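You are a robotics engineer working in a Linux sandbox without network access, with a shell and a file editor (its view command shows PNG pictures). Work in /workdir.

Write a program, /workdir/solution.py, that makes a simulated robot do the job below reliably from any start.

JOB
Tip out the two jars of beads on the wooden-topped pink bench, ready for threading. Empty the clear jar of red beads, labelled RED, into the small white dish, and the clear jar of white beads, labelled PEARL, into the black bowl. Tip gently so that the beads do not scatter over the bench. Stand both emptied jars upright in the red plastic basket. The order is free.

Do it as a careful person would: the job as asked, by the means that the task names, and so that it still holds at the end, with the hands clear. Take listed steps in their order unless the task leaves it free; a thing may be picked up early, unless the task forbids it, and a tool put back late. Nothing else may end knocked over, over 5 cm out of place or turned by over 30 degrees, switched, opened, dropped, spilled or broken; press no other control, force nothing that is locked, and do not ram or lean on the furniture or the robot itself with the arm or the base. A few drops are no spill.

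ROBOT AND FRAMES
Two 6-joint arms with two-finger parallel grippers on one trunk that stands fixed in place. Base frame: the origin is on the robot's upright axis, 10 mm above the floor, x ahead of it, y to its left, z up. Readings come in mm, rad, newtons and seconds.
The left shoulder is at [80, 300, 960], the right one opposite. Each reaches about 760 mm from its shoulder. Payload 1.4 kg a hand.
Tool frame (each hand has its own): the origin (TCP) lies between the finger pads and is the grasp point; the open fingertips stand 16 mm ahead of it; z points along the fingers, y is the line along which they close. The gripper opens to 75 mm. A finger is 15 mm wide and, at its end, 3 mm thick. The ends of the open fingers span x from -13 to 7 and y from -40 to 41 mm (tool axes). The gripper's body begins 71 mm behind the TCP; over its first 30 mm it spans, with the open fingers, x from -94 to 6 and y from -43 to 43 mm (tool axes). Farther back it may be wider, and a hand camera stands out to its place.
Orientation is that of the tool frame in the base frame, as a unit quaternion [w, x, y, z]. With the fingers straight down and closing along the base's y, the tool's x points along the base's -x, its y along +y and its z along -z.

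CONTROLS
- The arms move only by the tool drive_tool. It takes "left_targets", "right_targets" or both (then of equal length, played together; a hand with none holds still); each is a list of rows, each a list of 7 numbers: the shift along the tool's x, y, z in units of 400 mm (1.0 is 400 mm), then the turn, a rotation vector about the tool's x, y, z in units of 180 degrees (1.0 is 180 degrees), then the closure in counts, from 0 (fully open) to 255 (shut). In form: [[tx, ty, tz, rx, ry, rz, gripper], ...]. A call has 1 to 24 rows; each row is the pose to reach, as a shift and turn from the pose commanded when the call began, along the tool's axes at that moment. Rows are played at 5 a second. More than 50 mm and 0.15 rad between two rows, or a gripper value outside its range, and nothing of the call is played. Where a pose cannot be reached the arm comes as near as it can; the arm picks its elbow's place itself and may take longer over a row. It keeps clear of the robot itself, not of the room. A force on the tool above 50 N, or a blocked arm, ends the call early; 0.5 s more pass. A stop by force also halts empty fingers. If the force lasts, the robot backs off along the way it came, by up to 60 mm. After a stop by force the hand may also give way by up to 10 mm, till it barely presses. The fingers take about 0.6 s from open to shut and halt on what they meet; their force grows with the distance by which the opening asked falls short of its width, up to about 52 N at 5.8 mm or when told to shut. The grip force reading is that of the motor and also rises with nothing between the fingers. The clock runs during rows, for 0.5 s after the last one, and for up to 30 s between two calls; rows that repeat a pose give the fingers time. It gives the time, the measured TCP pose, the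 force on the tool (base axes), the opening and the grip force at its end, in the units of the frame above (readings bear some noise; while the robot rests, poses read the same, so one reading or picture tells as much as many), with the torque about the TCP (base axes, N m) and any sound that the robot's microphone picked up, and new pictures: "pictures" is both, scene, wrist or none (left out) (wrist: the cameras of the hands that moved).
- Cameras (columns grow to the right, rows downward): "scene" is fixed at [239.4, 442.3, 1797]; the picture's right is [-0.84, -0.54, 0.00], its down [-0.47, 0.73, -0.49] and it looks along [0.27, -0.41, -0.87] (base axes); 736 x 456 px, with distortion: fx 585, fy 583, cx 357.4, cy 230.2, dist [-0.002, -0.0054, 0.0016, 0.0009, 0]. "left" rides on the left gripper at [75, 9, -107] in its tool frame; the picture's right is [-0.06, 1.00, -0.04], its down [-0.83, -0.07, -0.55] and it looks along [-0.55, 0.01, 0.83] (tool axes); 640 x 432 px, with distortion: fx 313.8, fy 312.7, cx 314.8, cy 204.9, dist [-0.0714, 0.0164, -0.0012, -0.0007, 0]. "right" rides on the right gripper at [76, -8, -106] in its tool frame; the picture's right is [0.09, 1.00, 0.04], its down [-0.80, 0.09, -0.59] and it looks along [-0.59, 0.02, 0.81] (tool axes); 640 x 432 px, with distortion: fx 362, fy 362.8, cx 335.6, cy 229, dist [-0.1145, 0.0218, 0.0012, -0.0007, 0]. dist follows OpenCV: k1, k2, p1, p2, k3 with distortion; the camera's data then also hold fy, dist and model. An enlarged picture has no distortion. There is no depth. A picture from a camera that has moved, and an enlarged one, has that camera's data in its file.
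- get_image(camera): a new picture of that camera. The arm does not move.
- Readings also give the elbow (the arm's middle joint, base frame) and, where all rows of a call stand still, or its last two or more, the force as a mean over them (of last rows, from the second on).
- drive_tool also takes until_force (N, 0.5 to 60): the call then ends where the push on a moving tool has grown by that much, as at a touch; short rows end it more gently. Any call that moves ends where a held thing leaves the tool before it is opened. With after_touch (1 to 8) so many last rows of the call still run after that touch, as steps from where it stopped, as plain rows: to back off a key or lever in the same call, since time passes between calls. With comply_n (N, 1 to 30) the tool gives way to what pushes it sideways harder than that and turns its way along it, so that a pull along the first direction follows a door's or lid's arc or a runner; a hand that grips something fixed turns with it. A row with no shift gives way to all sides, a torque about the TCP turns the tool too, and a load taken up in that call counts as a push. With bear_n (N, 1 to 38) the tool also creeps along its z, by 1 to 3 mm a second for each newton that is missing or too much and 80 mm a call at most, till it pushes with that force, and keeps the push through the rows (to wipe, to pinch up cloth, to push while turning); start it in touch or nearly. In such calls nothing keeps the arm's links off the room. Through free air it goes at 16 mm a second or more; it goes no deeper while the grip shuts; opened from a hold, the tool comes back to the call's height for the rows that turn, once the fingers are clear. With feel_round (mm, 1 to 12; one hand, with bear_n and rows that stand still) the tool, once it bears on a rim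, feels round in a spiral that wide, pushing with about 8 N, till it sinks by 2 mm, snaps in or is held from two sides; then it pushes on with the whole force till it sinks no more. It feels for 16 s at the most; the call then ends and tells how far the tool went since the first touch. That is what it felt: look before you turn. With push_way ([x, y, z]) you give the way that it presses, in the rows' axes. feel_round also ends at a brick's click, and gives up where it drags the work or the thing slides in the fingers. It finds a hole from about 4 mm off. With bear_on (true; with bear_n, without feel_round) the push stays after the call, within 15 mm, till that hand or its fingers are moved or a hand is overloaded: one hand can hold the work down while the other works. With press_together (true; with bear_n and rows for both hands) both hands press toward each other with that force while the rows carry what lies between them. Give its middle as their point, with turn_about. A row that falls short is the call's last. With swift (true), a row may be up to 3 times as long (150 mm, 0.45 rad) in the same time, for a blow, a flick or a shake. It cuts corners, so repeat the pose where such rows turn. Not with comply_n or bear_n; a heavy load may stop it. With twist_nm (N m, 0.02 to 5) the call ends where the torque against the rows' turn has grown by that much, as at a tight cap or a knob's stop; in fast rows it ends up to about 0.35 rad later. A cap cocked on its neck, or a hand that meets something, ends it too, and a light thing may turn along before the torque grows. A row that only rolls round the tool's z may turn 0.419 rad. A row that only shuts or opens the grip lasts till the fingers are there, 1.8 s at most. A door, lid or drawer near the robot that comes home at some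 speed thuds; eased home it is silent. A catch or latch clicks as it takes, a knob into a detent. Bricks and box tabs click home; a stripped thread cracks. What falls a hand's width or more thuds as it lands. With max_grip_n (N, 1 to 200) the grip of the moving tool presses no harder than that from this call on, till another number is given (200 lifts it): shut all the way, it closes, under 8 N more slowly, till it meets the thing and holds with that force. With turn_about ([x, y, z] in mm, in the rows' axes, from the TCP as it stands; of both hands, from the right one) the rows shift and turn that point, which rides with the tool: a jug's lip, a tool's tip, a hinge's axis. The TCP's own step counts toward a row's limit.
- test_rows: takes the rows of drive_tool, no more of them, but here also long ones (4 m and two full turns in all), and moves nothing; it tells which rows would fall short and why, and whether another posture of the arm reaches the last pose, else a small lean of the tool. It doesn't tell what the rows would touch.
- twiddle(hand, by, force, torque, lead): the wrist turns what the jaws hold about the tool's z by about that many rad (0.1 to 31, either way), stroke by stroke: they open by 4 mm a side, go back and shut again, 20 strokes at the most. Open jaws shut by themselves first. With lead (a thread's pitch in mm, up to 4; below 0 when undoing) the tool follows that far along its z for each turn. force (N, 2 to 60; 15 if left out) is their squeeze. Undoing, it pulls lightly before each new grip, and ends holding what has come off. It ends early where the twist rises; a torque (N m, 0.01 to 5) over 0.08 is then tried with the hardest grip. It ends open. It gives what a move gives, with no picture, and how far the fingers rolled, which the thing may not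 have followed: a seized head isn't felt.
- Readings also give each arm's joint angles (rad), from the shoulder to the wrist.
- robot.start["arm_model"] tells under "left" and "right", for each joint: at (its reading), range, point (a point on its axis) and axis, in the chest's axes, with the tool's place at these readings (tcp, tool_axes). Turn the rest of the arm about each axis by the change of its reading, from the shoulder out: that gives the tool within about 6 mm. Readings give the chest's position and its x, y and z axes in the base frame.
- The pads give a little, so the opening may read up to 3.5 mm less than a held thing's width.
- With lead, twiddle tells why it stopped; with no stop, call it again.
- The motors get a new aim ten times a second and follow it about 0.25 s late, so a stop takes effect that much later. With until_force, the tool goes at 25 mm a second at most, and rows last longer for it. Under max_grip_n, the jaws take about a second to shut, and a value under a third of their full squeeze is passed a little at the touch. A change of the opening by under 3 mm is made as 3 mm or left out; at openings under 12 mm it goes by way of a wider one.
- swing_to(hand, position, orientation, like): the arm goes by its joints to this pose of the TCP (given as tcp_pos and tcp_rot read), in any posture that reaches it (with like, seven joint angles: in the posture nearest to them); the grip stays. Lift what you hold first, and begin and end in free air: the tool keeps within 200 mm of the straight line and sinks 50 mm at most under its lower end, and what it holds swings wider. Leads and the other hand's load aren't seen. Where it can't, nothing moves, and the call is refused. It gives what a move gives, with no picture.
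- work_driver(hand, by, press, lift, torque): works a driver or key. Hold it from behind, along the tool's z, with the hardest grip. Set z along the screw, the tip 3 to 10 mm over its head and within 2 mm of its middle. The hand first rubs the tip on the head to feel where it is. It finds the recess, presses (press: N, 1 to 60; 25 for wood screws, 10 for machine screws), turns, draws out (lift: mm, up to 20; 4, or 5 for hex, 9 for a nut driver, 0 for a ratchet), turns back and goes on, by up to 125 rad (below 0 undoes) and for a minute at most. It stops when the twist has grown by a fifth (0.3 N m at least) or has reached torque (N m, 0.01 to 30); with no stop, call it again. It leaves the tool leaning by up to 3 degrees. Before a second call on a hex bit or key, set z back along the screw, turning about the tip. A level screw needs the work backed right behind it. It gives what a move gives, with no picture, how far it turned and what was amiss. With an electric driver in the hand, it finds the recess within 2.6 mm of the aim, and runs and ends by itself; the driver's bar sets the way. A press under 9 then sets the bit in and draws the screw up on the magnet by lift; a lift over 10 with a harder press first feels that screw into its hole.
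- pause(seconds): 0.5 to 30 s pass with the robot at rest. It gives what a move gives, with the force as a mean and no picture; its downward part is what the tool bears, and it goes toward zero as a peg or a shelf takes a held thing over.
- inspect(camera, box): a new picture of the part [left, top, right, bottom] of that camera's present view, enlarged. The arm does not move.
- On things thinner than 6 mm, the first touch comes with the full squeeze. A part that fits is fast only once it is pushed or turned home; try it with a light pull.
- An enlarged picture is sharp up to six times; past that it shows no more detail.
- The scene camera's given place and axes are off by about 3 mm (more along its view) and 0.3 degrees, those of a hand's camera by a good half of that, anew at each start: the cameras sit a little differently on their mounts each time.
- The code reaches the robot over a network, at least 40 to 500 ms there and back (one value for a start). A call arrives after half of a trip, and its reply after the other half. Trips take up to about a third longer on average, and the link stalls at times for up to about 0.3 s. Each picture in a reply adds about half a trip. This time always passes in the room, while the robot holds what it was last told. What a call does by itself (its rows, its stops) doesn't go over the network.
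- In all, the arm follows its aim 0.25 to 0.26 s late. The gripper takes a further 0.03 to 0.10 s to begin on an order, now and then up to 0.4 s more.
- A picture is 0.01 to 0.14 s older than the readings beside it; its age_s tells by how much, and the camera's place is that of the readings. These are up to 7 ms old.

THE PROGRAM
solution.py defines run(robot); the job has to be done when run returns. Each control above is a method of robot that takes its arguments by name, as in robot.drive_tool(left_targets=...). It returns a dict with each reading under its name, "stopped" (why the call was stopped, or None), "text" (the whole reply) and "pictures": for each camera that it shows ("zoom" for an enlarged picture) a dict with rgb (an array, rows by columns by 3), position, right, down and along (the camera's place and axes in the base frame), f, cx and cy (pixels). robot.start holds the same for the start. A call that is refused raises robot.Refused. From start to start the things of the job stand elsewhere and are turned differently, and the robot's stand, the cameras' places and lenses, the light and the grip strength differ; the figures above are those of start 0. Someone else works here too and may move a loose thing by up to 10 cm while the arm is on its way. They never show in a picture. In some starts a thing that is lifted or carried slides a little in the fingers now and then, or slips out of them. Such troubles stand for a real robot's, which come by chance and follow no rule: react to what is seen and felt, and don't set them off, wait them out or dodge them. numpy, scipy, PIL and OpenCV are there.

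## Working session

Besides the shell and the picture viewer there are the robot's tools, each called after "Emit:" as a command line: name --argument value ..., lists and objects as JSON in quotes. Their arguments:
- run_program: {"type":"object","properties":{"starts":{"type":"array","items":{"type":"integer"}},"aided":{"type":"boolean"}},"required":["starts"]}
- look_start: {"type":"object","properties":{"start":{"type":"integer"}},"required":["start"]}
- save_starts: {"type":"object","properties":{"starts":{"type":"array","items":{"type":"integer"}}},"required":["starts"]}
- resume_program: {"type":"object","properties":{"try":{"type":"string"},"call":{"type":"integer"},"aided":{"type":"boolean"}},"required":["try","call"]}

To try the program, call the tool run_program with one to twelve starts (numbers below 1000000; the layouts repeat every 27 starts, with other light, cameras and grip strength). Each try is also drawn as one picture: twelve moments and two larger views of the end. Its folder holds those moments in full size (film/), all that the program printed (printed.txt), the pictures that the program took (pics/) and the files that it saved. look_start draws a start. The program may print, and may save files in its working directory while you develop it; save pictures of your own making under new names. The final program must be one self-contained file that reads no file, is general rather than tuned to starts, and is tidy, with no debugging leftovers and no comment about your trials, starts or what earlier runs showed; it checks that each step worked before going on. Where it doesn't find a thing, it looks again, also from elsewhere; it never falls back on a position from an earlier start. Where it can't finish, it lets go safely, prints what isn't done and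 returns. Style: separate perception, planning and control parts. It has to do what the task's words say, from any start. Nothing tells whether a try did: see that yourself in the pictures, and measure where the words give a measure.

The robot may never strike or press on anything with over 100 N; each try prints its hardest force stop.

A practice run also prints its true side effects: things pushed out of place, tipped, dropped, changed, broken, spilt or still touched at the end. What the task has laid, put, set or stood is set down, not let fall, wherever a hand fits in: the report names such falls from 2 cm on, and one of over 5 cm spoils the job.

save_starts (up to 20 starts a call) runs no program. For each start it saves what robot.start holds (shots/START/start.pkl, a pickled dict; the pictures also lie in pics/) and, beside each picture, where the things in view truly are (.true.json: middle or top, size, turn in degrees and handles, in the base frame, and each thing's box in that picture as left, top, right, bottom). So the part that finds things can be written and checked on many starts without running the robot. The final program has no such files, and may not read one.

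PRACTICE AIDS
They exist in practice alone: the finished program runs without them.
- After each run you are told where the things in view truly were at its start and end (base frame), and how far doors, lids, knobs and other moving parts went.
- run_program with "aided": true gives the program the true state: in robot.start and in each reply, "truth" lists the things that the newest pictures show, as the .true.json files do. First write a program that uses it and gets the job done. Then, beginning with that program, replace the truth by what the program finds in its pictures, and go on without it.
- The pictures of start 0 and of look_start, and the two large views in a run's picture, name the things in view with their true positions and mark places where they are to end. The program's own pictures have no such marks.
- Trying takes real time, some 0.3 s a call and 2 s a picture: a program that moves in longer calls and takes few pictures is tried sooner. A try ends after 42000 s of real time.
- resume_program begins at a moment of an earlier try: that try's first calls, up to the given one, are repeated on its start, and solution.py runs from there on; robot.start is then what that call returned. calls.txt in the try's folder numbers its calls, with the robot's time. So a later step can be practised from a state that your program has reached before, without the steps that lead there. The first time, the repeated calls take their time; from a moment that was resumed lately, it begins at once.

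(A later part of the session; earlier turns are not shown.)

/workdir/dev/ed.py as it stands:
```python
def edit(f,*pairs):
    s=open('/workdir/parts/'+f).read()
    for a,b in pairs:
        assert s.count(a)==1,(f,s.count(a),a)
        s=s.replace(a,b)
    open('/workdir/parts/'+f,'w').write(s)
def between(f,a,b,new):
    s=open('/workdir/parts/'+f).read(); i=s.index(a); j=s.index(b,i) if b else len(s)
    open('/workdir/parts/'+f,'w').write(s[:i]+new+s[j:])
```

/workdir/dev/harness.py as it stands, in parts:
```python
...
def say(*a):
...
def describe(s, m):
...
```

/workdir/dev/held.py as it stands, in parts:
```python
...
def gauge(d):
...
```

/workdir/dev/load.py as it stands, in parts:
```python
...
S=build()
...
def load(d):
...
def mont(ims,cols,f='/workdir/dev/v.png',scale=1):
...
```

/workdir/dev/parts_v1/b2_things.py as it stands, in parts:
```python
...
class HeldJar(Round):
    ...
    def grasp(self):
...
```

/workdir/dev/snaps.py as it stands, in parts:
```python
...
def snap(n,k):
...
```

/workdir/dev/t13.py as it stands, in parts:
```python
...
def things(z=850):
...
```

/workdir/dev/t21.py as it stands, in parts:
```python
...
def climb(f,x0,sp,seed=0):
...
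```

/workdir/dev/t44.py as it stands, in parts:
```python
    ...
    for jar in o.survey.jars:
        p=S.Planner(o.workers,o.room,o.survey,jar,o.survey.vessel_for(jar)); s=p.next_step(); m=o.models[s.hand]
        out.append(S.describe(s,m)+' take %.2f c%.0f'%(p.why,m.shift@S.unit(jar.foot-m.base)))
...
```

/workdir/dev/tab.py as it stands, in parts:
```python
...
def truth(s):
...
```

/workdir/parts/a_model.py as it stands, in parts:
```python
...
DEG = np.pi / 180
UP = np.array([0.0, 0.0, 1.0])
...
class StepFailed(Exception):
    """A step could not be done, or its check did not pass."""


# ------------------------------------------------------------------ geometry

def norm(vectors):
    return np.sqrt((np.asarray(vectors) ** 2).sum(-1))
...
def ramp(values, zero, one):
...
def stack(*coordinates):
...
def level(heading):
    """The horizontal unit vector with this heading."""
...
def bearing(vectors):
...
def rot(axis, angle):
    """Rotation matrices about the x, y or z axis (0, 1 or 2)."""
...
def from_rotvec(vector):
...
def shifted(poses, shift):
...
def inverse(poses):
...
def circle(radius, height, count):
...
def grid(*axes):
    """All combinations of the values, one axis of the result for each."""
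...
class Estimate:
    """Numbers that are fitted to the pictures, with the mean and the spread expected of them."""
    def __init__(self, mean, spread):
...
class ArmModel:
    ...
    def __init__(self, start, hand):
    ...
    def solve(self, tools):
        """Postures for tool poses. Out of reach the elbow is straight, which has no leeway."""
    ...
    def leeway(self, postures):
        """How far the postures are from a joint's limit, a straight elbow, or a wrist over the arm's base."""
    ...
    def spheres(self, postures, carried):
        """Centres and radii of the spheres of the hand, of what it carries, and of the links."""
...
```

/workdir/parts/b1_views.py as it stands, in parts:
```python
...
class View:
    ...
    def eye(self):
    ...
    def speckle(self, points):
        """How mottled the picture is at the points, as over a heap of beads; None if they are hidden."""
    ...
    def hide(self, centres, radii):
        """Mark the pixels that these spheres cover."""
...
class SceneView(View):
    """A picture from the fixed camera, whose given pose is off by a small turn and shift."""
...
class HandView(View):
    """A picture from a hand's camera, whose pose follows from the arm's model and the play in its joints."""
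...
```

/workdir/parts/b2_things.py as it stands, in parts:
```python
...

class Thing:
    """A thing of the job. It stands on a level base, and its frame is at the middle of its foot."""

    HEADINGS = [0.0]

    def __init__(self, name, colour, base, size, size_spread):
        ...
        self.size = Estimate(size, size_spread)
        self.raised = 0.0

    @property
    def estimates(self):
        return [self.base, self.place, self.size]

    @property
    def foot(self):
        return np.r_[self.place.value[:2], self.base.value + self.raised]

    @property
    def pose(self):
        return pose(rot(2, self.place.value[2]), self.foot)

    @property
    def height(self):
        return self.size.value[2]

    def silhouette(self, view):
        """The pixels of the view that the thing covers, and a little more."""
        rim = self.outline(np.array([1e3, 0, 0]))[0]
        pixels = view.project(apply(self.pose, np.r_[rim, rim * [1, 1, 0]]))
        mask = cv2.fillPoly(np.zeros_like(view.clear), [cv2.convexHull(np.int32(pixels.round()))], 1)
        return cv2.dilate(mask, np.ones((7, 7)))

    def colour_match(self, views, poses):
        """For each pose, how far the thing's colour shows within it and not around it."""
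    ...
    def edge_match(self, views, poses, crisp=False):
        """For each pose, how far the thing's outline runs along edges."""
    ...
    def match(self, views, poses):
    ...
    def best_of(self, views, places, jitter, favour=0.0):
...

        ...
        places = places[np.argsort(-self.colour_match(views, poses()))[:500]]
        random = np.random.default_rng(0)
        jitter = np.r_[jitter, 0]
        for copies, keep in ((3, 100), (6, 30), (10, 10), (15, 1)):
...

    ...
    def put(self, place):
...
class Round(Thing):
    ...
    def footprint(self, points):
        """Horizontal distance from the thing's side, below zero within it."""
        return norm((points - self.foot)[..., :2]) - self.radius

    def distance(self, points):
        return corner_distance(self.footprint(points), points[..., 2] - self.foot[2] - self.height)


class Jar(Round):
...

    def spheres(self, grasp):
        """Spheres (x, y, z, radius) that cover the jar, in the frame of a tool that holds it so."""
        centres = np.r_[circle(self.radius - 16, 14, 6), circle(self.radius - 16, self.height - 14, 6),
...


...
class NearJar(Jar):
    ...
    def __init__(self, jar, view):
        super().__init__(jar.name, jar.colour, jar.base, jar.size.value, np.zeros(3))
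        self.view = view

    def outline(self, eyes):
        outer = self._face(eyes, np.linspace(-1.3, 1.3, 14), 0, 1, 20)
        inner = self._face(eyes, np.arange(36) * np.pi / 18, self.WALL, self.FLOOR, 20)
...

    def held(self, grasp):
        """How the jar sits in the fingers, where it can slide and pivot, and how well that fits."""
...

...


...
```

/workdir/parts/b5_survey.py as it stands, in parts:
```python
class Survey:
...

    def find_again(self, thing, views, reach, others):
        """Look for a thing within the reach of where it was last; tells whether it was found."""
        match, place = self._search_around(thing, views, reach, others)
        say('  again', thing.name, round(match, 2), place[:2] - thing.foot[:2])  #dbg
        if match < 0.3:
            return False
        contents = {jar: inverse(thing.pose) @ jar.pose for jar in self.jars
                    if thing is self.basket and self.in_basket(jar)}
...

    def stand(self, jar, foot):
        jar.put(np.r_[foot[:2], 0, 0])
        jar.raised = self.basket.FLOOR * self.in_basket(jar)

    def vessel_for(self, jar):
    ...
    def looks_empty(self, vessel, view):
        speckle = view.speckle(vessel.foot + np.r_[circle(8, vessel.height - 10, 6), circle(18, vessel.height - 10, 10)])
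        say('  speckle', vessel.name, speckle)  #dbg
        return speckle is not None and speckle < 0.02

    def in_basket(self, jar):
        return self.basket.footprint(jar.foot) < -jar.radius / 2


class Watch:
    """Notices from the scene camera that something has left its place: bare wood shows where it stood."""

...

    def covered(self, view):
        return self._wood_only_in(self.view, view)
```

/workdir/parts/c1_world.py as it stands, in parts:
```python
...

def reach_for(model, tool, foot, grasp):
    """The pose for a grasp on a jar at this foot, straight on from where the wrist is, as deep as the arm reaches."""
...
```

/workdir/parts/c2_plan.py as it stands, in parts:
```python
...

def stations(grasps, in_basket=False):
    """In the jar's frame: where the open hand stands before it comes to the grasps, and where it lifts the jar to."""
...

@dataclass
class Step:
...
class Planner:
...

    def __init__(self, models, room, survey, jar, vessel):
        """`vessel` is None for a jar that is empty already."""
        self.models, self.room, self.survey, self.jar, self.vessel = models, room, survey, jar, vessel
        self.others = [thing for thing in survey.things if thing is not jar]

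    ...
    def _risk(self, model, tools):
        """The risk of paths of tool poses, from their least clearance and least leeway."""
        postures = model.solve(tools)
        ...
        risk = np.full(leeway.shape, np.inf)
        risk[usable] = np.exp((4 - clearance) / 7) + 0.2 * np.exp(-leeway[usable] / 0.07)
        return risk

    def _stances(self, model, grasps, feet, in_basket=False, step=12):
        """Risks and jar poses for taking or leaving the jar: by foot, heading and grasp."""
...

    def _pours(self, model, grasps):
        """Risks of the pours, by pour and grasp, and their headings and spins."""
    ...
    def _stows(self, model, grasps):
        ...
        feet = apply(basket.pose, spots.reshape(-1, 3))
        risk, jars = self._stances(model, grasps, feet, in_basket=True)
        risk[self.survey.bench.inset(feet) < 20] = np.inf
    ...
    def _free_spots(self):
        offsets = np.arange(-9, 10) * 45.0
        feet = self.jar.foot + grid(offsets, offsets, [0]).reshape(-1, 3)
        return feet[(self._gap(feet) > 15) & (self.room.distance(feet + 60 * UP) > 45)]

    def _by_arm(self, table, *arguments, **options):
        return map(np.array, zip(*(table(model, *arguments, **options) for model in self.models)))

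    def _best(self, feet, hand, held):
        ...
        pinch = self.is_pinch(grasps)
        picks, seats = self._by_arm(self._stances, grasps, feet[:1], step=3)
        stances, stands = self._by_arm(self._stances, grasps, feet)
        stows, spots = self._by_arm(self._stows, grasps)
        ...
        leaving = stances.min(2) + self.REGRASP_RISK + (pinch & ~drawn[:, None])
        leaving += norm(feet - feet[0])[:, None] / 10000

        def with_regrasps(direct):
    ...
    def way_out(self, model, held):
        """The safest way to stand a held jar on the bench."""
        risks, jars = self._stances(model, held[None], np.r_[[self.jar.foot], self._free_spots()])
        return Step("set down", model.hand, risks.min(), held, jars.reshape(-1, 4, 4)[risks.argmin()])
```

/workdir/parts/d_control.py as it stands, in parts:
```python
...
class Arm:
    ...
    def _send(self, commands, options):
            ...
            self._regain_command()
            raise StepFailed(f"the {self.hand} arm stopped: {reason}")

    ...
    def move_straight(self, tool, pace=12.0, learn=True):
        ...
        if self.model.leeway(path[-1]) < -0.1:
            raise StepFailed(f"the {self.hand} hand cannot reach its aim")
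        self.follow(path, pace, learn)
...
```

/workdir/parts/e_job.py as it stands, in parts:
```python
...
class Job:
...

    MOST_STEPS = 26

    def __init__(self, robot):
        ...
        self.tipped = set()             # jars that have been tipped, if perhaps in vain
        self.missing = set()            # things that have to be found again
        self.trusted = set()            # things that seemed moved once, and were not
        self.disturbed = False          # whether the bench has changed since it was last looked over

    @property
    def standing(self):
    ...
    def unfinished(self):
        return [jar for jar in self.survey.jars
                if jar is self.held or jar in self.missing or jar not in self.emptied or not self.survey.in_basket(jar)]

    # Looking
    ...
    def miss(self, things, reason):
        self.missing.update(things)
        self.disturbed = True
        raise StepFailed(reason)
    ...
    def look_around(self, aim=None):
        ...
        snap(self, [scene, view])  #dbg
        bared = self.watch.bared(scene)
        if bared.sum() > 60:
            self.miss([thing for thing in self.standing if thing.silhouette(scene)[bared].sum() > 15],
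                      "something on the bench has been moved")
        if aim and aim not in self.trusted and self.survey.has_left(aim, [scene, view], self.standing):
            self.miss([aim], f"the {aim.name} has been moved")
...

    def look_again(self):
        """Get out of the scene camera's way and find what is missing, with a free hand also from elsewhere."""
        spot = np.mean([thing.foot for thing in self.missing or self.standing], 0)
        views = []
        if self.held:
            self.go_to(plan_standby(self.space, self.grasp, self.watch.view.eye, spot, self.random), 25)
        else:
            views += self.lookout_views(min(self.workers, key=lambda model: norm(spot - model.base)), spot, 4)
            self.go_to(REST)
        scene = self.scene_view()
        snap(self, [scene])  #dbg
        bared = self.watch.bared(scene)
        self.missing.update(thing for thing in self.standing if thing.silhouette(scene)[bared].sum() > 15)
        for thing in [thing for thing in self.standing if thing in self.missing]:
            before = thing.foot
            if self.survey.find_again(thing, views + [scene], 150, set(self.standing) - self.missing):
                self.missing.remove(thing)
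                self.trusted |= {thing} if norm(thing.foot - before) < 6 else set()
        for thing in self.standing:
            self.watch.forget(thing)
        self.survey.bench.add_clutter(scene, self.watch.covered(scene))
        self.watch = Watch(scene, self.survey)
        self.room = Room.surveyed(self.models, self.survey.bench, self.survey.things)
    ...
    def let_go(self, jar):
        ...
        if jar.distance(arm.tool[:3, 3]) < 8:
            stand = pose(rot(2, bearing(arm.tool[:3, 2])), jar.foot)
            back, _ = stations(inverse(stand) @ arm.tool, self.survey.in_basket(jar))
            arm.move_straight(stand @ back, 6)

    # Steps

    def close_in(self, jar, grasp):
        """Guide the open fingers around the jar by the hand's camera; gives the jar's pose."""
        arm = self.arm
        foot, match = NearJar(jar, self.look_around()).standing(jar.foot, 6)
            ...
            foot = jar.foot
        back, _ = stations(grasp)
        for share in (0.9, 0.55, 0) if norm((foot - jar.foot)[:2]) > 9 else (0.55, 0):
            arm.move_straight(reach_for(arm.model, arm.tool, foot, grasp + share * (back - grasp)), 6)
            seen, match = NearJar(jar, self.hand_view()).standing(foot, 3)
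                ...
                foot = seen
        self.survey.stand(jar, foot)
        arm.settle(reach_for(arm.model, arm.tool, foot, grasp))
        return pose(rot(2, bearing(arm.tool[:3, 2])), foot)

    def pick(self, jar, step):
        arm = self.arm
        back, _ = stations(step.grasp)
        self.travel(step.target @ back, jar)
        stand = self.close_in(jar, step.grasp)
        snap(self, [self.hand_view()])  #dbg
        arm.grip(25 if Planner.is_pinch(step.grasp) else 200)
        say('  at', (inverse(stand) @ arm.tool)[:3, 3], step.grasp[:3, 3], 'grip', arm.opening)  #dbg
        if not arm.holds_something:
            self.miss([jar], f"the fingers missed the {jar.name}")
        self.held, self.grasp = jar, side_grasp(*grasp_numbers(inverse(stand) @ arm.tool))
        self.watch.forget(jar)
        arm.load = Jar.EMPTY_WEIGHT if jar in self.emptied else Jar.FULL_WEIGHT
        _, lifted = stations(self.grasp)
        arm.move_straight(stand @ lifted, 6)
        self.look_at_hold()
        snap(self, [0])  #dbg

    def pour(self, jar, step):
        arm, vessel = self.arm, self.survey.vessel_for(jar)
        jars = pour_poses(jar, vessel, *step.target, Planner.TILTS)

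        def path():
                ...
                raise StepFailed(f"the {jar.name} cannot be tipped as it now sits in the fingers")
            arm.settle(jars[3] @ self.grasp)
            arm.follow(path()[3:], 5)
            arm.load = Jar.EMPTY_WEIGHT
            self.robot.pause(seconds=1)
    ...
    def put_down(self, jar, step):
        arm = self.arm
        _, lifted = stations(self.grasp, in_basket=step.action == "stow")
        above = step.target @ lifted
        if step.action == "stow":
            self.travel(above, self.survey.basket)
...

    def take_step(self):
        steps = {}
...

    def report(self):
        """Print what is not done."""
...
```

```bash
cd /workdir/dev && cat > t45.py <<'EOF'
from snaps import *
def views_of(n,calls,k):
    o=snap(n,k); log=pickle.load(open(o.dir+'/log.pkl','rb')); V=[]; T=None
    err=S.Estimate(o.s['scene'],np.zeros(6))
    for c in calls:
        nm,kw,r=log[c]
        if nm!='get_image': continue
        (cam,p),=r['pictures'].items()
        if cam=='scene':
            v=S.SceneView(p,err)
            for m,q in zip(o.models.values(),p['state'][0]): ce,ra=m.spheres(q,S.NOTHING); v.hide(ce,ra+6)
        else: v=S.HandView(p,o.models[cam],*p['state'][1:4])
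        V.append(v); o.truth.update({t['name']:t for t in r.get('truth',[])})
    return o,V
if __name__=='__main__':
    o,V=views_of(182,range(79,93),8); print(o.truth['pearl bead jar']); mont([v.rgb for v in V],3,scale=.7)
EOF
python3 t45.py
```

```text
{'name': 'pearl bead jar', 'centre': [558.0, 47.0, 919.0], 'size': [72.0, 70.0, 100.0], 'yaw': 90.0, 'tilt': 32, 'foot_top_z': [851.0, 986.0]}
```

View /workdir/dev/v.png

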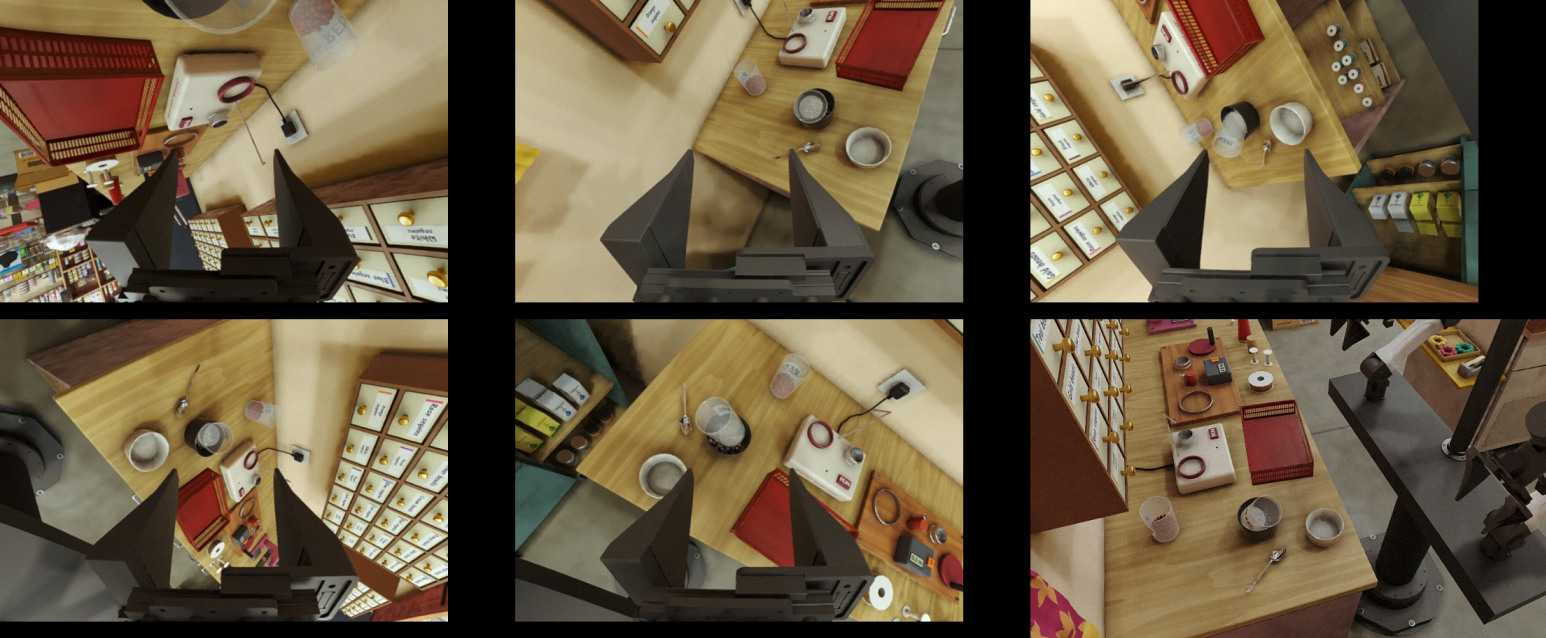

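```bash
cd /workdir/dev && cat > /tmp/e3.py <<'EOF'
from ed import *
edit('b2_things.py',
('''class Thing:
    """A thing of the job. It stands on a level base, and its frame is at the middle of its foot."""
''','''def climb(score, tries, spread, rounds):
    """The numbers with the best score, by a random search: each round scatters copies of the best tries."""
    random = np.random.default_rng(0)
    for copies, scatter, keep in rounds:
        tries = np.repeat(tries, copies, 0)
        tries += random.normal(0, scatter, tries.shape) * random.uniform(0.2, 1.3, (len(tries), 1)) * spread
        scores = np.concatenate([score(part) for part in np.array_split(tries, len(tries) // 600 + 1)])
        tries = tries[np.argsort(-scores)[:keep]]
    return tries[0]


class Thing:
    """A thing of the job. It rests on a level base, and its frame is at the middle of its foot."""
'''),
('''        self.raised = 0.0
''','''        self.raised, self.lean = 0.0, np.eye(3)
'''),
('''        return pose(rot(2, self.place.value[2]), self.foot)''','''        return pose(self.lean @ rot(2, self.place.value[2]), self.foot)'''),
('''        return norm((points - self.foot)[..., :2]) - self.radius

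    def distance(self, points):
        return corner_distance(self.footprint(points), points[..., 2] - self.foot[2] - self.height)
''','''        return segment_distance(points, self.foot, self.foot + self.height * self.lean[:, 2]) - self.radius

    def distance(self, points):
        local = (points - self.foot) @ self.lean - UP * self.height / 2
        return corner_distance(norm(local[..., :2]) - self.radius, np.abs(local[..., 2]) - self.height / 2)
'''),
('''    def spheres(self, grasp):
        """Spheres (x, y, z, radius) that cover the jar''','''    @property
    def fallen(self):
        return self.lean[2, 2] < 1

    def search_fallen(self, views, reach, others):
        """The best match and its pose around the jar's place, if it may lie, lean or stand on something."""
        def poses(lies):
            x, y, rise, about_x, about_y = np.reshape(lies, (-1, 5)).T
            axes = from_rotvec(stack(about_x, about_y, 0))
            half = axes[..., 2] * self.height / 2
            rest = np.abs(half[:, 2]) + self.radius * norm(axes[:, :2, 2])
            return pose(axes, stack(x, y, self.base.value + rest + rise) - half)

        span = np.array([reach, reach, 20, 1.8, 1.8])
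        lies = np.r_[self.foot[:2], 12, 0, 0] + span * np.random.default_rng(0).uniform(-1, 1, (60000, 5))
        lies = lies[np.all([norm(lies[:, 3:]) < 1.8] + [jar.footprint(lies[:, :3]) > 20 for jar in others], 0)]
        lies = lies[np.argsort(-self.colour_match(views, poses(lies)))[:12000]]
        lie = climb(lambda tries: self.edge_match(views, poses(tries)), lies, [8, 8, 6, 0.15, 0.15],
                    ((1, 0, 1500), (8, 1, 500), (15, 0.7, 150), (25, 0.45, 40), (40, 0.25, 10), (60, 0.12, 1)))
        return self.edge_match(views, poses(lie))[0], poses(lie)[0]

    def spheres(self, grasp):
        """Spheres (x, y, z, radius) that cover the jar'''),
('''        self.view = view

    def outline(self, eyes):
        outer''','''        self.view, self.lean = view, jar.lean

    def outline(self, eyes):
        outer'''))
between('b2_things.py','''        random = np.random.default_rng(0)
        tries = np.zeros((1, len(expected)))''','''    def held(self, grasp):''','''        def match(tries):
            return self.edge_match([self.view], poses_of(tries), crisp=True)

        best = climb(lambda tries: match(tries) - 0.025 * np.log1p(norm((tries - expected) / spread) ** 2), [expected],
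                     spread, ((6000, 1, 250), (12, 0.3, 80), (15, 0.15, 25), (25, 0.08, 8), (40, 0.04, 1)))
        return best, match(best[None])[0]

    def standing(self, foot, spread):
        """Where the jar's foot is, and how well that fits."""
        return self._best(lambda feet: pose(self.lean, feet), foot, spread)

''')
EOF
PYTHONPATH=. python3 /tmp/e3.py; cat > t46.py <<'EOF'
from t45 import *
for a,b,k in ((80,93,8),(93,105,9),(105,118,10),(118,130,11)):
    o,V=views_of(182,range(a,b),k); jar=o.survey.things[3] if o.survey.things[3].name.startswith('PEARL') else o.survey.things[4]
    other=[j for j in o.survey.jars if j is not jar]
    for reach in (150,300):
        t=time.time(); m,P=jar.search_fallen(V,reach,other); print(len(V),jar.foot,reach,'%.2f'%m,(P@[0,0,50,1])[:3]+gauge(o.dir),np.degrees(np.arccos(P[2,2])).round(),P[:3,2],'t%.0f'%(time.time()-t), jar.colour_match(V,P[None]), other[0].edge_match(V,other[0].pose[None]))
EOF
python3 t46.py
```

```text
5 [551.04  34.09 844.08] 150 0.71 [558.73  42.03 924.58] 40.0 [-0.28  0.58  0.76] t3 [0.81] [0.69]
5 [551.04  34.09 844.08] 300 0.72 [563.35  49.35 918.78] 33.0 [-0.38  0.39  0.84] t3 [0.91] [0.69]
6 [551.04  34.09 844.08] 150 0.69 [557.53  46.55 919.3 ] 33.0 [-0.26  0.47  0.84] t4 [0.88] [0.54]
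6 [551.04  34.09 844.08] 300 0.68 [559.19  45.3  917.27] 33.0 [-0.29  0.46  0.84] t4 [0.9] [0.54]
7 [551.04  34.09 844.08] 150 0.63 [565.41  47.83 914.3 ] 32.0 [-0.37  0.39  0.84] t4 [0.9] [0.53]
7 [551.04  34.09 844.08] 300 0.58 [558.14  43.28 924.42] 40.0 [-0.3   0.56  0.77] t4 [0.85] [0.53]
4 [551.04  34.09 844.08] 150 0.77 [561.3   46.59 916.6 ] 33.0 [-0.31  0.44  0.84] t3 [0.92] [0.56]
4 [551.04  34.09 844.08] 300 0.77 [560.07  45.92 915.18] 32.0 [-0.29  0.44  0.85] t3 [0.92] [0.56]
```

```bash
cd /workdir/dev && cat > /tmp/e4.py <<'EOF'
from ed import *
between('b2_things.py','''        def poses(lies):''','''    def spheres(self, grasp):''','''        def poses(lies):
            """From the middle of the rim and the turn about x and y."""
            axes = from_rotvec(stack(lies[:, 3], lies[:, 4], 0))
            return pose(axes, lies[:, :3] - self.height * axes[..., 2])

        span = np.array([reach, reach, 20, 1.8, 1.8])
        lies = self.foot @ np.eye(3, 5) + span * np.random.default_rng(0).uniform(-1, 1, (80000, 5))
        lies = lies[np.all([norm(lies[:, 3:]) < 1.8] + [jar.footprint(lies[:, :3]) > 20 for jar in others], 0)]
        tilts = norm(lies[:, 3:])
        lies[:, 2] += 12 + self.height * np.maximum(np.cos(tilts), 0) + self.radius * np.sin(tilts)
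        lies = lies[np.argsort(-self.colour_match(views, poses(lies)))[:15000]]
        rounds = [(1, 0, 1500), (8, 1, 500), (15, 0.8, 200), (20, 0.6, 80), (30, 0.45, 40), (40, 0.3, 20), (60, 0.15, 1)]
        best = poses(climb(lambda lie: self.edge_match(views, poses(lie)), lies, [7, 7, 6, 0.2, 0.2], rounds)[None])
        return self.match(views, best)[0], best[0]

''')
EOF
PYTHONPATH=. python3 /tmp/e4.py; python3 t46.py
```

```text
5 [551.04  34.09 844.08] 150 0.72 [560.75  42.87 924.17] 40.0 [-0.33  0.55  0.77] t4 [0.82] [0.69]
5 [551.04  34.09 844.08] 300 0.72 [563.79  47.28 920.27] 36.0 [-0.39  0.44  0.81] t4 [0.9] [0.69]
6 [551.04  34.09 844.08] 150 0.69 [557.74  46.08 918.99] 34.0 [-0.27  0.48  0.83] t5 [0.88] [0.54]
6 [551.04  34.09 844.08] 300 0.69 [558.21  46.08 918.43] 33.0 [-0.27  0.47  0.84] t5 [0.89] [0.54]
7 [551.04  34.09 844.08] 150 0.63 [566.61  47.2  913.77] 33.0 [-0.38  0.39  0.84] t5 [0.9] [0.53]
7 [551.04  34.09 844.08] 300 0.63 [565.41  47.12 913.54] 32.0 [-0.37  0.39  0.84] t5 [0.9] [0.53]
4 [551.04  34.09 844.08] 150 0.77 [560.21  46.28 915.48] 31.0 [-0.28  0.44  0.86] t3 [0.92] [0.56]
4 [551.04  34.09 844.08] 300 0.77 [561.65  46.28 915.13] 32.0 [-0.31  0.44  0.85] t3 [0.93] [0.56]
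```

```bash
cd /workdir/dev && for n in 179 180 178 186 176; do echo == $n; grep -B4 -A5 -e 'not seen upright' -e 'something on the bench' ../runs/014_start$n/dbg.txt | grep -v route | cut -c1-130 | head -24; done
```

```text
== 179
 360   lower [9.4 7.8 8. ]
 364   snap 10 85
 372   snap 11 88
 372   stands [-3.56  3.5   5.98] 0.13 aim [ 0.29 -3.76 -5.98]
 374 FAILED the PEARL jar is not seen upright where it was put
== 180
 580   lower [10.2  7.4  2.1  0.8  0.9]
 584   snap 22 134
 592   snap 23 137
 592   stands [-1.46 -0.45  1.42] 0.17 aim [ 0.83  2.05 -1.42]
 594 FAILED the PEARL jar is not seen upright where it was put
== 178
 415 STEP 93 PEARL jar pick r 0.04 p35 h88 s0 r659 y9 @641,15
 442   snap 12 96
 445 FAILED something on the bench has been moved
== 186
 349 STEP 72 PEARL jar stow r 0.03 p22 h88 s1 r351 y-24 @429,-351
 373   seat [ 3.85 -1.11  2.75 -0.34] 0.28 68.9
 376   snap 8 75
 376 FAILED something on the bench has been moved
 384   snap 9 77
 384   again black bowl 0.84 [0.95 3.4 ]
 384   new clutter 0
 387 STEP 78 PEARL jar stow r 0.03 p26 h87 s4 r351 y-24 @429,-351
== 176
 828 FAILED the left arm stopped: stopped in row 1 (left hand): the held thing left the tool; the commanded pose is now the measur
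 833 STEP 196 PEARL jar pick l 2.98 p9 h92 s29 r762 y21 @811,142
 846   snap 29 198
 849 FAILED something on the bench has been moved
```

```bash
cd /workdir/dev && python3 snaps.py 3 0.8 179:10 179:11 180:23 178:12:s 186:8:s 186:9:s; grep -A12 'snap 12 ' ../runs/014_start178/dbg.txt | grep -v route;  grep -A12 'snap 11 ' ../runs/014_start179/dbg.txt | grep -v route
```

```text
 442   snap 12 96
 445 FAILED something on the bench has been moved
 486   snap 13 109
 487   again black bowl 0.79 [-0.47  0.35]
 487   new clutter 0
 494 STEP 110 PEARL jar pick r 0.04 p35 h88 s0 r659 y9 @641,15
 513   snap 14 112
 372   snap 11 88
 372   stands [-3.56  3.5   5.98] 0.13 aim [ 0.29 -3.76 -5.98]
 374 FAILED the PEARL jar is not seen upright where it was put
 413   snap 12 103
 413   again PEARL jar 0.55 [-2.8   4.42]
 413   new clutter 0
 421 STEP 104 RED jar pick l 0.48 p25 h78 s0 r604 y-48 @606,28
```

View /workdir/dev/v.png

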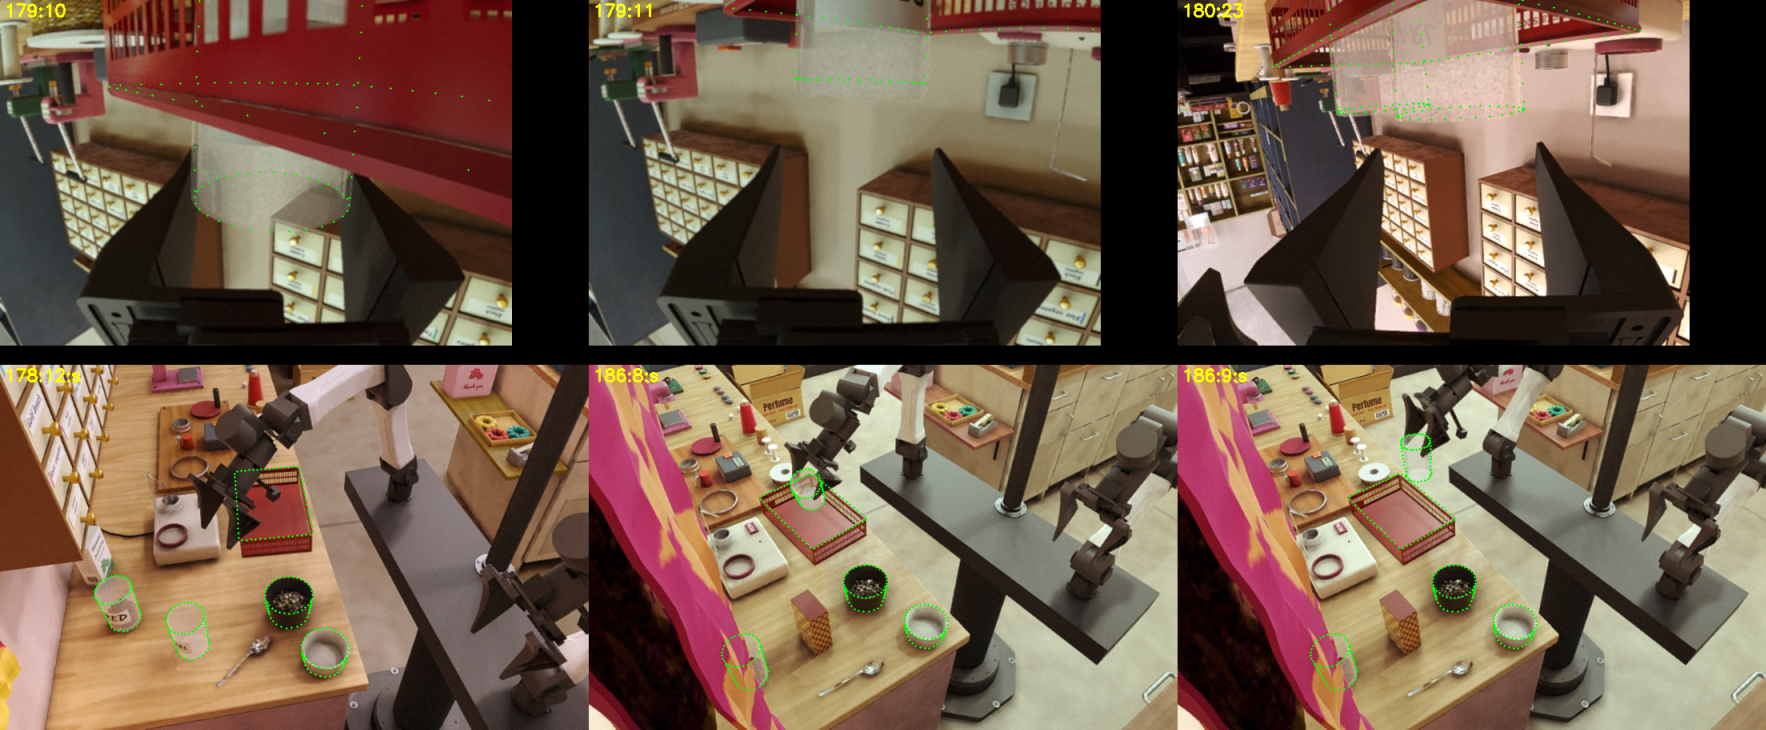

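```bash
cd /workdir/dev && cat > /tmp/e5.py <<'EOF'
from ed import *
edit('a_model.py',('''    """A step could not be done, or its check did not pass."""
''','''    """A step could not be done, or its check did not pass."""


class Hindered(StepFailed):
    """A hand did not get where it should, so that another way is worth a try."""
'''))
edit('d_control.py',('raise StepFailed(f"the {self.hand} arm stopped','raise Hindered(f"the {self.hand} arm stopped'),
 ('raise StepFailed(f"the {self.hand} hand cannot','raise Hindered(f"the {self.hand} hand cannot'))
edit('b2_things.py',('''    def search_fallen(self''','''    def facing(self, direction, foot):
        """The jar's pose at this foot, with its x axis turned toward the direction."""
        return pose(self.lean @ rot(2, bearing(direction @ self.lean)), foot)

    def search_fallen(self'''))
between('c1_world.py','def reach_for(',None,'''def reach_for(model, tool, jar, foot, grasp):
    """The pose for a grasp on a jar at this foot, straight on from where the wrist is, as deep as the arm reaches."""
    knuckle = tool[:3, 3] - model.tool[2] * tool[:3, 2]
    tools = jar.facing(foot - knuckle, foot) @ shifted(grasp, stack(-np.arange(12), 0, 0))
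    return tools[np.argmax(np.minimum(model.leeway(model.solve(tools)), 0.02))]
''')
between('c2_plan.py','def stations(','@dataclass','''def stand_off(grasps, high):
    """Where the open hand waits before it comes to the grasps, in the jar's frame; higher up to clear a rim."""
    return shifted(grasps, ([-45, 0, 45] if high else [-55, 0, 15]) - grasps[..., :3, 3] * [1, 0, 0])


def lifted(stands, high):
    """The poses to which jars are lifted from these; higher up to clear a rim."""
    back, up = (5, 80) if high else (15, 25)
    return shifted(stands, up * UP - back * stands[..., :3, 0])


''')
between('c2_plan.py','    def _stances(','    def _pours(','''    def _stances(self, model, grasps, feet, high=False, lean=np.eye(3), turns=np.arange(-72, 73, 12)):
        """Risks and jar poses for taking or leaving the jar: by foot, heading and grasp."""
        jars = pose(lean @ rot(2, bearing(feet - model.base)[:, None] + turns * DEG), feet[:, None])
        stands = jars[:, :, None]
        back, grip, up = stands @ stand_off(grasps, high), stands @ grasps, lifted(stands, high) @ grasps
        paths = np.stack([back, (back + grip) / 2, grip, (grip + up) / 2, up], 3)
        return self._risk(model, paths) + 0.02 * (turns[:, None] / 72) ** 2, jars

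''')
edit('c2_plan.py',
('''    def __init__(self, models, room, survey, jar, vessel):
        """`vessel` is None for a jar that is empty already."""
        self.models, self.room, self.survey, self.jar, self.vessel = models, room, survey, jar, vessel
''','''    def __init__(self, models, room, survey, snags, jar, vessel):
        """`snags` are tool poses at which a hand was hindered; `vessel` is None for a jar that is empty already."""
        self.models, self.room, self.survey, self.snags, self.jar, self.vessel = models, room, survey, snags, jar, vessel
'''),
('''from their least clearance and least leeway."""''','''from their least clearance and least leeway, and from the snags."""'''),
('''0.2 * np.exp(-leeway[usable] / 0.07)
''','''0.2 * np.exp(-leeway[usable] / 0.07)
        for snag in self.snags:
            risk += 0.5 * ramp(norm((tools - snag) @ [0, 0, -120, 1]).min(-1), 30, 10)
'''),
('feet, in_basket=True)','feet, high=True)'),
('''        picks, seats = self._by_arm(self._stances, grasps, feet[:1], step=3)
''','''        picks, seats = self._by_arm(self._stances, grasps, feet[:1], self.survey.hemmed_in(self.jar), self.jar.lean,
                                    np.arange(-180, 180, 3))
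'''),
('''    def _by_arm(self, table, *arguments, **options):
        return map(np.array, zip(*(table(model, *arguments, **options) for model in self.models)))''',
'''    def _by_arm(self, table, *arguments):
        return map(np.array, zip(*(table(model, *arguments) for model in self.models)))'''),
('''        leaving += norm(feet - feet[0])[:, None] / 10000
''','''        leaving += np.where(self._gap(feet) > 0, norm(feet - feet[0]) / 10000, np.inf)[:, None]
'''),
('''        feet = self.jar.foot + grid(offsets, offsets, [0]).reshape(-1, 3)''','''        feet = self.jar.foot + grid(offsets, offsets, [-self.jar.raised]).reshape(-1, 3)'''),
('''        risks, jars = self._stances(model, held[None], np.r_[[self.jar.foot], self._free_spots()])
''','''        risks, jars = self._stances(model, held[None], self._free_spots())
'''))
edit('b5_survey.py',
('''        say('  again', thing.name, round(match, 2), place[:2] - thing.foot[:2])  #dbg
''','''        say('  again', thing.name, round(match, 2), place[:2] - thing.foot[:2])  #dbg
        if thing in self.jars and len(views) > 2 and self._find_fallen(thing, views, reach, others, match):
            return True
'''),
('''    def find_again(self''','''    def _find_fallen(self, jar, views, reach, others, upright_match):
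        """Take the jar as fallen if the views show it clearly better so than upright."""
        match, lie = jar.search_fallen(views, reach, set(others) & set(self.jars) - {jar})
        say('  fallen?', round(match, 2), lie[:3, 3], lie[:3, 2])  #dbg
        raised = lie[2, 3] - self.bench.height
        if match < max(upright_match + 0.1, 0.4) or (raised < 10 and lie[2, 2] > np.cos(12 * DEG)):
            return False
        jar.put(np.r_[lie[:3, 3], 0])
        jar.raised, jar.lean = raised, lie[:3, :3]
        return True

    def find_again(self'''),
('''        jar.raised = self.basket.FLOOR * self.in_basket(jar)
''','''        jar.raised, jar.lean = self.basket.FLOOR * self.in_basket(jar), np.eye(3)
'''),
('''        return self.basket.footprint(jar.foot) < -jar.radius / 2
''','''        return self.basket.footprint(jar.foot) < -jar.radius / 2

    def hemmed_in(self, jar):
        return jar.fallen or self.in_basket(jar)
'''))
edit('e_job.py',
('''    MOST_STEPS = 26
''','''    MOST_STEPS, MOST_LOOKS = 30, 3
'''),
('''        self.missing = set()            # things that have to be found again
''','''        self.missing = {}               # things that have to be found again, and how often each was looked for
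'''),
('''        self.disturbed = False          # whether the bench has changed since it was last looked over
''','''        self.disturbed = False          # whether the bench has changed since it was last looked over
        self.snags = []                 # tool poses at which a hand was hindered
'''),
('''        return [jar for jar in self.survey.jars
                if jar is self.held or jar in self.missing or jar not in self.emptied or not self.survey.in_basket(jar)]
''','''        return [jar for jar in self.survey.jars if jar is self.held or jar in self.missing or jar.fallen
                or jar not in self.emptied or not self.survey.in_basket(jar)]

    @property
    def sought(self):
        return [thing for thing, looks in self.missing.items() if looks < self.MOST_LOOKS]

    def planner(self, jar):
        vessel = None if jar in self.emptied else self.survey.vessel_for(jar)
        return Planner(self.workers, self.room, self.survey, self.snags, jar, vessel)
'''),
('''        self.missing.update(things)
        self.disturbed = True''','''        self.missing = dict.fromkeys(things, 0) | self.missing
        self.disturbed = True'''))
between('e_job.py','    def look_again(self):','''        for thing in self.standing:
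            self.watch.forget''','''    def look_again(self):
        """Get out of the scene camera's way and find what is missing, with a free hand also from elsewhere."""
        if self.held and any(self.missing[thing] for thing in self.sought):
            self.free_hand()
        spot = np.mean([thing.foot for thing in self.sought or self.standing], 0)
        views = []
        if self.held:
            self.go_to(plan_standby(self.space, self.grasp, self.watch.view.eye, spot, self.random), 25)
        else:
            views += self.lookout_views(min(self.workers, key=lambda model: norm(spot - model.base)), spot, 4)
            self.go_to(REST)
        scene = self.scene_view()
        snap(self, [scene])  #dbg
        self.missing = dict.fromkeys(self.watch.gone(scene, self.standing), 0) | self.missing
        for thing in [thing for thing in self.standing if thing in self.sought]:
            before = thing.foot
            self.missing[thing] += 1
            others = set(self.standing) - set(self.missing)
            if self.survey.find_again(thing, views + [scene], 150 * self.missing[thing], others):
                del self.missing[thing]
                self.trusted |= {thing} if norm(thing.foot - before) < 6 else set()
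''')
edit('e_job.py',
('''        bared = self.watch.bared(scene)
        if bared.sum() > 60:
            self.miss([thing for thing in self.standing if thing.silhouette(scene)[bared].sum() > 15],
                      "something on the bench has been moved")
''','''        if self.watch.bared(scene).sum() > 60:
            self.miss(self.watch.gone(scene, self.standing), "something on the bench has been moved")
'''),
('''            stand = pose(rot(2, bearing(arm.tool[:3, 2])), jar.foot)
            back, _ = stations(inverse(stand) @ arm.tool, self.survey.in_basket(jar))
            arm.move_straight(stand @ back, 6)
''','''            stand = jar.facing(arm.tool[:3, 2], jar.foot)
            arm.move_straight(stand @ stand_off(inverse(stand) @ arm.tool, self.survey.hemmed_in(jar)), 6)
'''),
('''    def close_in(self, jar, grasp):
        """Guide the open fingers around the jar by the hand's camera; gives the jar's pose."""
''','''    def close_in(self, jar, back, grasp):
        """Guide the open fingers from the stand-off around the jar by the hand's camera; gives the jar's pose."""
'''),
('''        back, _ = stations(grasp)
''',''),
('reach_for(arm.model, arm.tool, foot, grasp + share','reach_for(arm.model, arm.tool, jar, foot, grasp + share'),
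('''        self.survey.stand(jar, foot)
        arm.settle(reach_for(arm.model, arm.tool, foot, grasp))
        return pose(rot(2, bearing(arm.tool[:3, 2])), foot)
''','''        jar.put(np.r_[foot, 0])
        arm.settle(reach_for(arm.model, arm.tool, jar, foot, grasp))
        return jar.facing(arm.tool[:3, 2], foot)
'''))
between('e_job.py','    def pick(self','    def pour(self','''    def pick(self, jar, step):
        arm, high = self.arm, self.survey.hemmed_in(jar)
        back = stand_off(step.grasp, high)
        self.travel(step.target @ back, None if jar.fallen else jar)
        stand = self.close_in(jar, back, step.grasp)
        snap(self, [self.hand_view()])  #dbg
        say('  at', (inverse(stand) @ arm.tool)[:3, 3], step.grasp[:3, 3], 'bend', arm.angles[2] - arm.model.crank)  #dbg
        if np.any(np.abs(inverse(stand) @ arm.tool)[:3, 3] > [30, 8, jar.height]):
            raise Hindered(f"the fingers did not get around the {jar.name}")
        arm.grip(25 if Planner.is_pinch(step.grasp) else 200)
        say('  grip', arm.opening)  #dbg
        if not arm.holds_something:
            self.snags.append(arm.tool)
            self.miss([jar], f"the fingers missed the {jar.name}")
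        self.held, self.grasp = jar, side_grasp(*grasp_numbers(inverse(stand) @ arm.tool))
        self.watch.forget(jar)
        arm.load = Jar.EMPTY_WEIGHT if jar in self.emptied else Jar.FULL_WEIGHT
        arm.move_straight(lifted(stand, high) @ self.grasp, 6)
        self.look_at_hold()
        snap(self, [0])  #dbg

''')
edit('e_job.py',
('''            arm.settle(jars[3] @ self.grasp)
''','''            arm.settle(jars[3] @ self.grasp)
            self.watch.forget(vessel)
'''),
('''        _, lifted = stations(self.grasp, in_basket=step.action == "stow")
        above = step.target @ lifted
''','''        above = lifted(step.target, high=step.action == "stow") @ self.grasp
'''))
between('e_job.py','    def take_step(self):','    def report(self):','''    def free_hand(self):
        """Stand the held jar on the bench."""
        step = self.planner(self.held).way_out(self.arm.model, self.grasp)
        self.put_down(self.held, step)

    def next_step(self):
        """The jar that is safest to go on with and its next step, or None if there is none."""
        planners = [self.planner(jar) for jar in ([self.held] if self.held else self.unfinished)]
        steps = [(planner.jar, planner.next_step(self.arm.hand, self.grasp) if self.held else planner.next_step())
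                 for planner in planners if not {planner.jar, planner.vessel or self.survey.basket} & set(self.missing)]
        return min((item for item in steps if item[1].risk < Planner.MOST_RISK), key=lambda item: item[1].risk,
                   default=None)

    def take_step(self, jar, step):
        say('STEP', len(REC.log), jar.name, describe(step, self.arms[step.hand].model))  #dbg
        self.use(step.hand)
        try:
            {"pick": self.pick, "pour": self.pour}.get(step.action, self.put_down)(jar, step)
        except StepFailed as failure:
            if isinstance(failure, Hindered) and self.arm.holds_something == bool(self.held):
                self.snags.append(self.arm.tool)
            if not self.held:
                self.let_go(jar)
            raise

    def check_hold(self):
        if self.held and not self.arm.holds_something:
            jar = self.held
            self.missing[jar] = 0
            self.let_go(jar)
            raise StepFailed(f"the {jar.name} has slipped out of the fingers")

    def inspect(self):
        """Look the bench over once more unless the scene camera sees both jars stand finished in the basket."""
        views = [self.scene_view()]
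        finished = [jar for jar in self.survey.jars if jar not in self.unfinished]
        seen = [jar for jar in finished if self.survey.find_again(jar, views, 20, self.standing)]
        if seen != self.survey.jars:
            self.miss(set(self.survey.jars) - set(seen), "a jar is not seen in the basket")

    def work(self):
        """Take steps until there is none left to take, and end with the hands at rest."""
        self.survey_bench()
        inspected = False
        for _ in range(self.MOST_STEPS):
            try:
                self.check_hold()
                if self.disturbed or self.sought:
                    self.look_again()
                elif step := self.next_step():
                    inspected = False
                    self.take_step(*step)
                elif self.held:
                    self.free_hand()
                else:
                    self.use(None)
                    if inspected:
                        return
                    inspected = True
                    self.inspect()
            except StepFailed as failure:
                say('FAILED', failure)  #dbg
                print(f"Planning anew: {failure}.")
        raise StepFailed("too many steps have failed")

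    def give_up(self):
        """Stand a held jar on the bench, and take the hands away."""
        for _ in range(3):
            with suppress(StepFailed):
                self.check_hold()
                if self.held and self.disturbed:
                    self.look_again()
                if self.held:
                    self.free_hand()
                self.use(None)

''')
edit('b5_survey.py',('''    def covered(self, view):''','''    def gone(self, view, things):
        bared = self.bared(view)
        return [thing for thing in things if thing.silhouette(view)[bared].sum() > 15]

    def covered(self, view):'''))
EOF
PYTHONPATH=. python3 /tmp/e5.py; python3 --version; cd ..; ./build.sh; grep -n 'stations' parts/*.py; awk 'length>120 && !/#dbg/ {print FILENAME": "FNR}' parts/*.py; cd dev; python3 t44.py 176 186 182
```

```text
Python 3.13.15
2057 solution.py
parts/d_control.py:116:        stations = np.cumsum(strides) * way[-1] / strides.sum()
parts/d_control.py:117:        rows = stack(*(np.interp(stations, way, joint) for joint in path.T))
parts/b2_things.py: 184
parts/b5_survey.py: 107
parts/c2_plan.py: 43Traceback (most recent call last):
  File "/workdir/dev/t44.py", line 13, in <module>
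    o=world(n); out=[]
  File "/workdir/dev/t44.py", line 9, in world
    o.room=S.Room.surveyed(ms,o.survey.bench,o.survey.things); o.workers=[m for m in ms if S.norm((o.survey.middle-m.base)[:2])<800]
           ~~~~~~~~~~~~~~~^^^^^^^^^^^^^^^^^^^^^^^^^^^^^^^^^^^
  File "/workdir/parts/c1_world.py", line 64, in surveyed
    beside = np.min([thing.footprint(cells) for thing in things], 0) < 250
                     ~~~~~~~~~~~~~~~^^^^^^^
  File "/workdir/parts/b2_things.py", line 147, in footprint
    return segment_distance(points, self.foot, self.foot + self.height * self.lean[:, 2]) - self.radius
                                                                         ^^^^^^^^^
AttributeError: 'Round' object has no attribute 'lean'
```

```bash
cd /workdir/dev && cat > /tmp/e6.py <<'EOF'
from ed import *
edit('b2_things.py',('rounds = [(1, 0, 1500), (8, 1, 500), (15, 0.8, 200), (20, 0.6, 80), (30, 0.45, 40), (40, 0.3, 20), (60, 0.15, 1)]',
'rounds = (1, 0, 1500), (8, 1, 500), (15, 0.8, 200), (20, 0.6, 80), (30, 0.45, 40), (40, 0.3, 20), (60, 0.15, 1)'))
edit('b5_survey.py',('''        speckle = view.speckle(vessel.foot + np.r_[circle(8, vessel.height - 10, 6), circle(18, vessel.height - 10, 10)])
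''','''        speckle = view.speckle(vessel.foot + vessel.height * UP + np.r_[circle(8, -10, 6), circle(18, -10, 10)])
'''))
edit('c2_plan.py',('''        self.models, self.room, self.survey, self.snags, self.jar, self.vessel = models, room, survey, snags, jar, vessel
''','''        self.models, self.room, self.survey, self.snags = models, room, survey, snags
        self.jar, self.vessel = jar, vessel
'''))
EOF
PYTHONPATH=. python3 /tmp/e6.py; sed -i 's/o.survey,jar,o.survey.vessel_for/o.survey,[],jar,o.survey.vessel_for/; s/    o=pickle.load(open(f,.rb.)); ms/    o=pickle.load(open(f,"rb")); [setattr(t,"lean",np.eye(3)) for t in o.survey.things+[o.survey.bench.front,o.survey.bench.back]+o.survey.bench.ends]; ms/' t44.py; time python3 t44.py 176 186 182
cat > drop.py <<'EOF'
_pour = Job.pour
def _dropping_pour(self, jar, step):
    _pour(self, jar, step)
    if len(self.emptied) > 1: return
    arm = self.arm; rnd = np.random.default_rng(int(self.survey.bowl.foot[0] * 1000))
    p = self.planner(jar); feet = p._free_spots(); best = None
    for k in range(3000):
        f = feet[rnd.integers(len(feet))]; az = rnd.uniform(0, 6.28)
        if p._gap(np.array([f + 50 * level(az), f + 100 * level(az)])).min() < 15: continue
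        R = from_rotvec(55 * DEG * level(az + np.pi / 2)) @ rot(2, bearing(f - arm.model.base) + rnd.uniform(-1, 1))
        q = arm.model.solve(pose(R, f + 50 * UP) @ self.grasp)
        if arm.model.leeway(q) > .1 and self.space.clearance(q) > 8: best = q; break
    if best is None: say('NO DROP'); return
    self.go_to(best); say('DROP', f, az / DEG, (az - bearing(f - arm.model.base)) / DEG)
    arm.release()
Job.pour = _dropping_pour
EOF
cd ..; ./build.sh dev/drop.py
```

```text
176 pick l 0.40 p25 h78 s0 r697 y9 @700,23 take 0.02 c5 | pick l 2.12 p12 h92 s18 r748 y-27 @793,155 take 0.58 c6
186 pick r 6.73 p9 h92 s25 r775 y18 @773,4 take 3.88 c21 | pick r 0.45 p25 h88 s0 r686 y-21 @725,-129 take 0.10 c22
182 pick r 1.47 p15 h92 s22 r762 y-9 @776,-40 take 0.56 c-10 | pick l 1.05 p20 h88 s0 r679 y0 @721,143 take 0.07 c8
2074 solution.py
real	0m41.219s
user	0m40.585s
sys	0m1.032s
```

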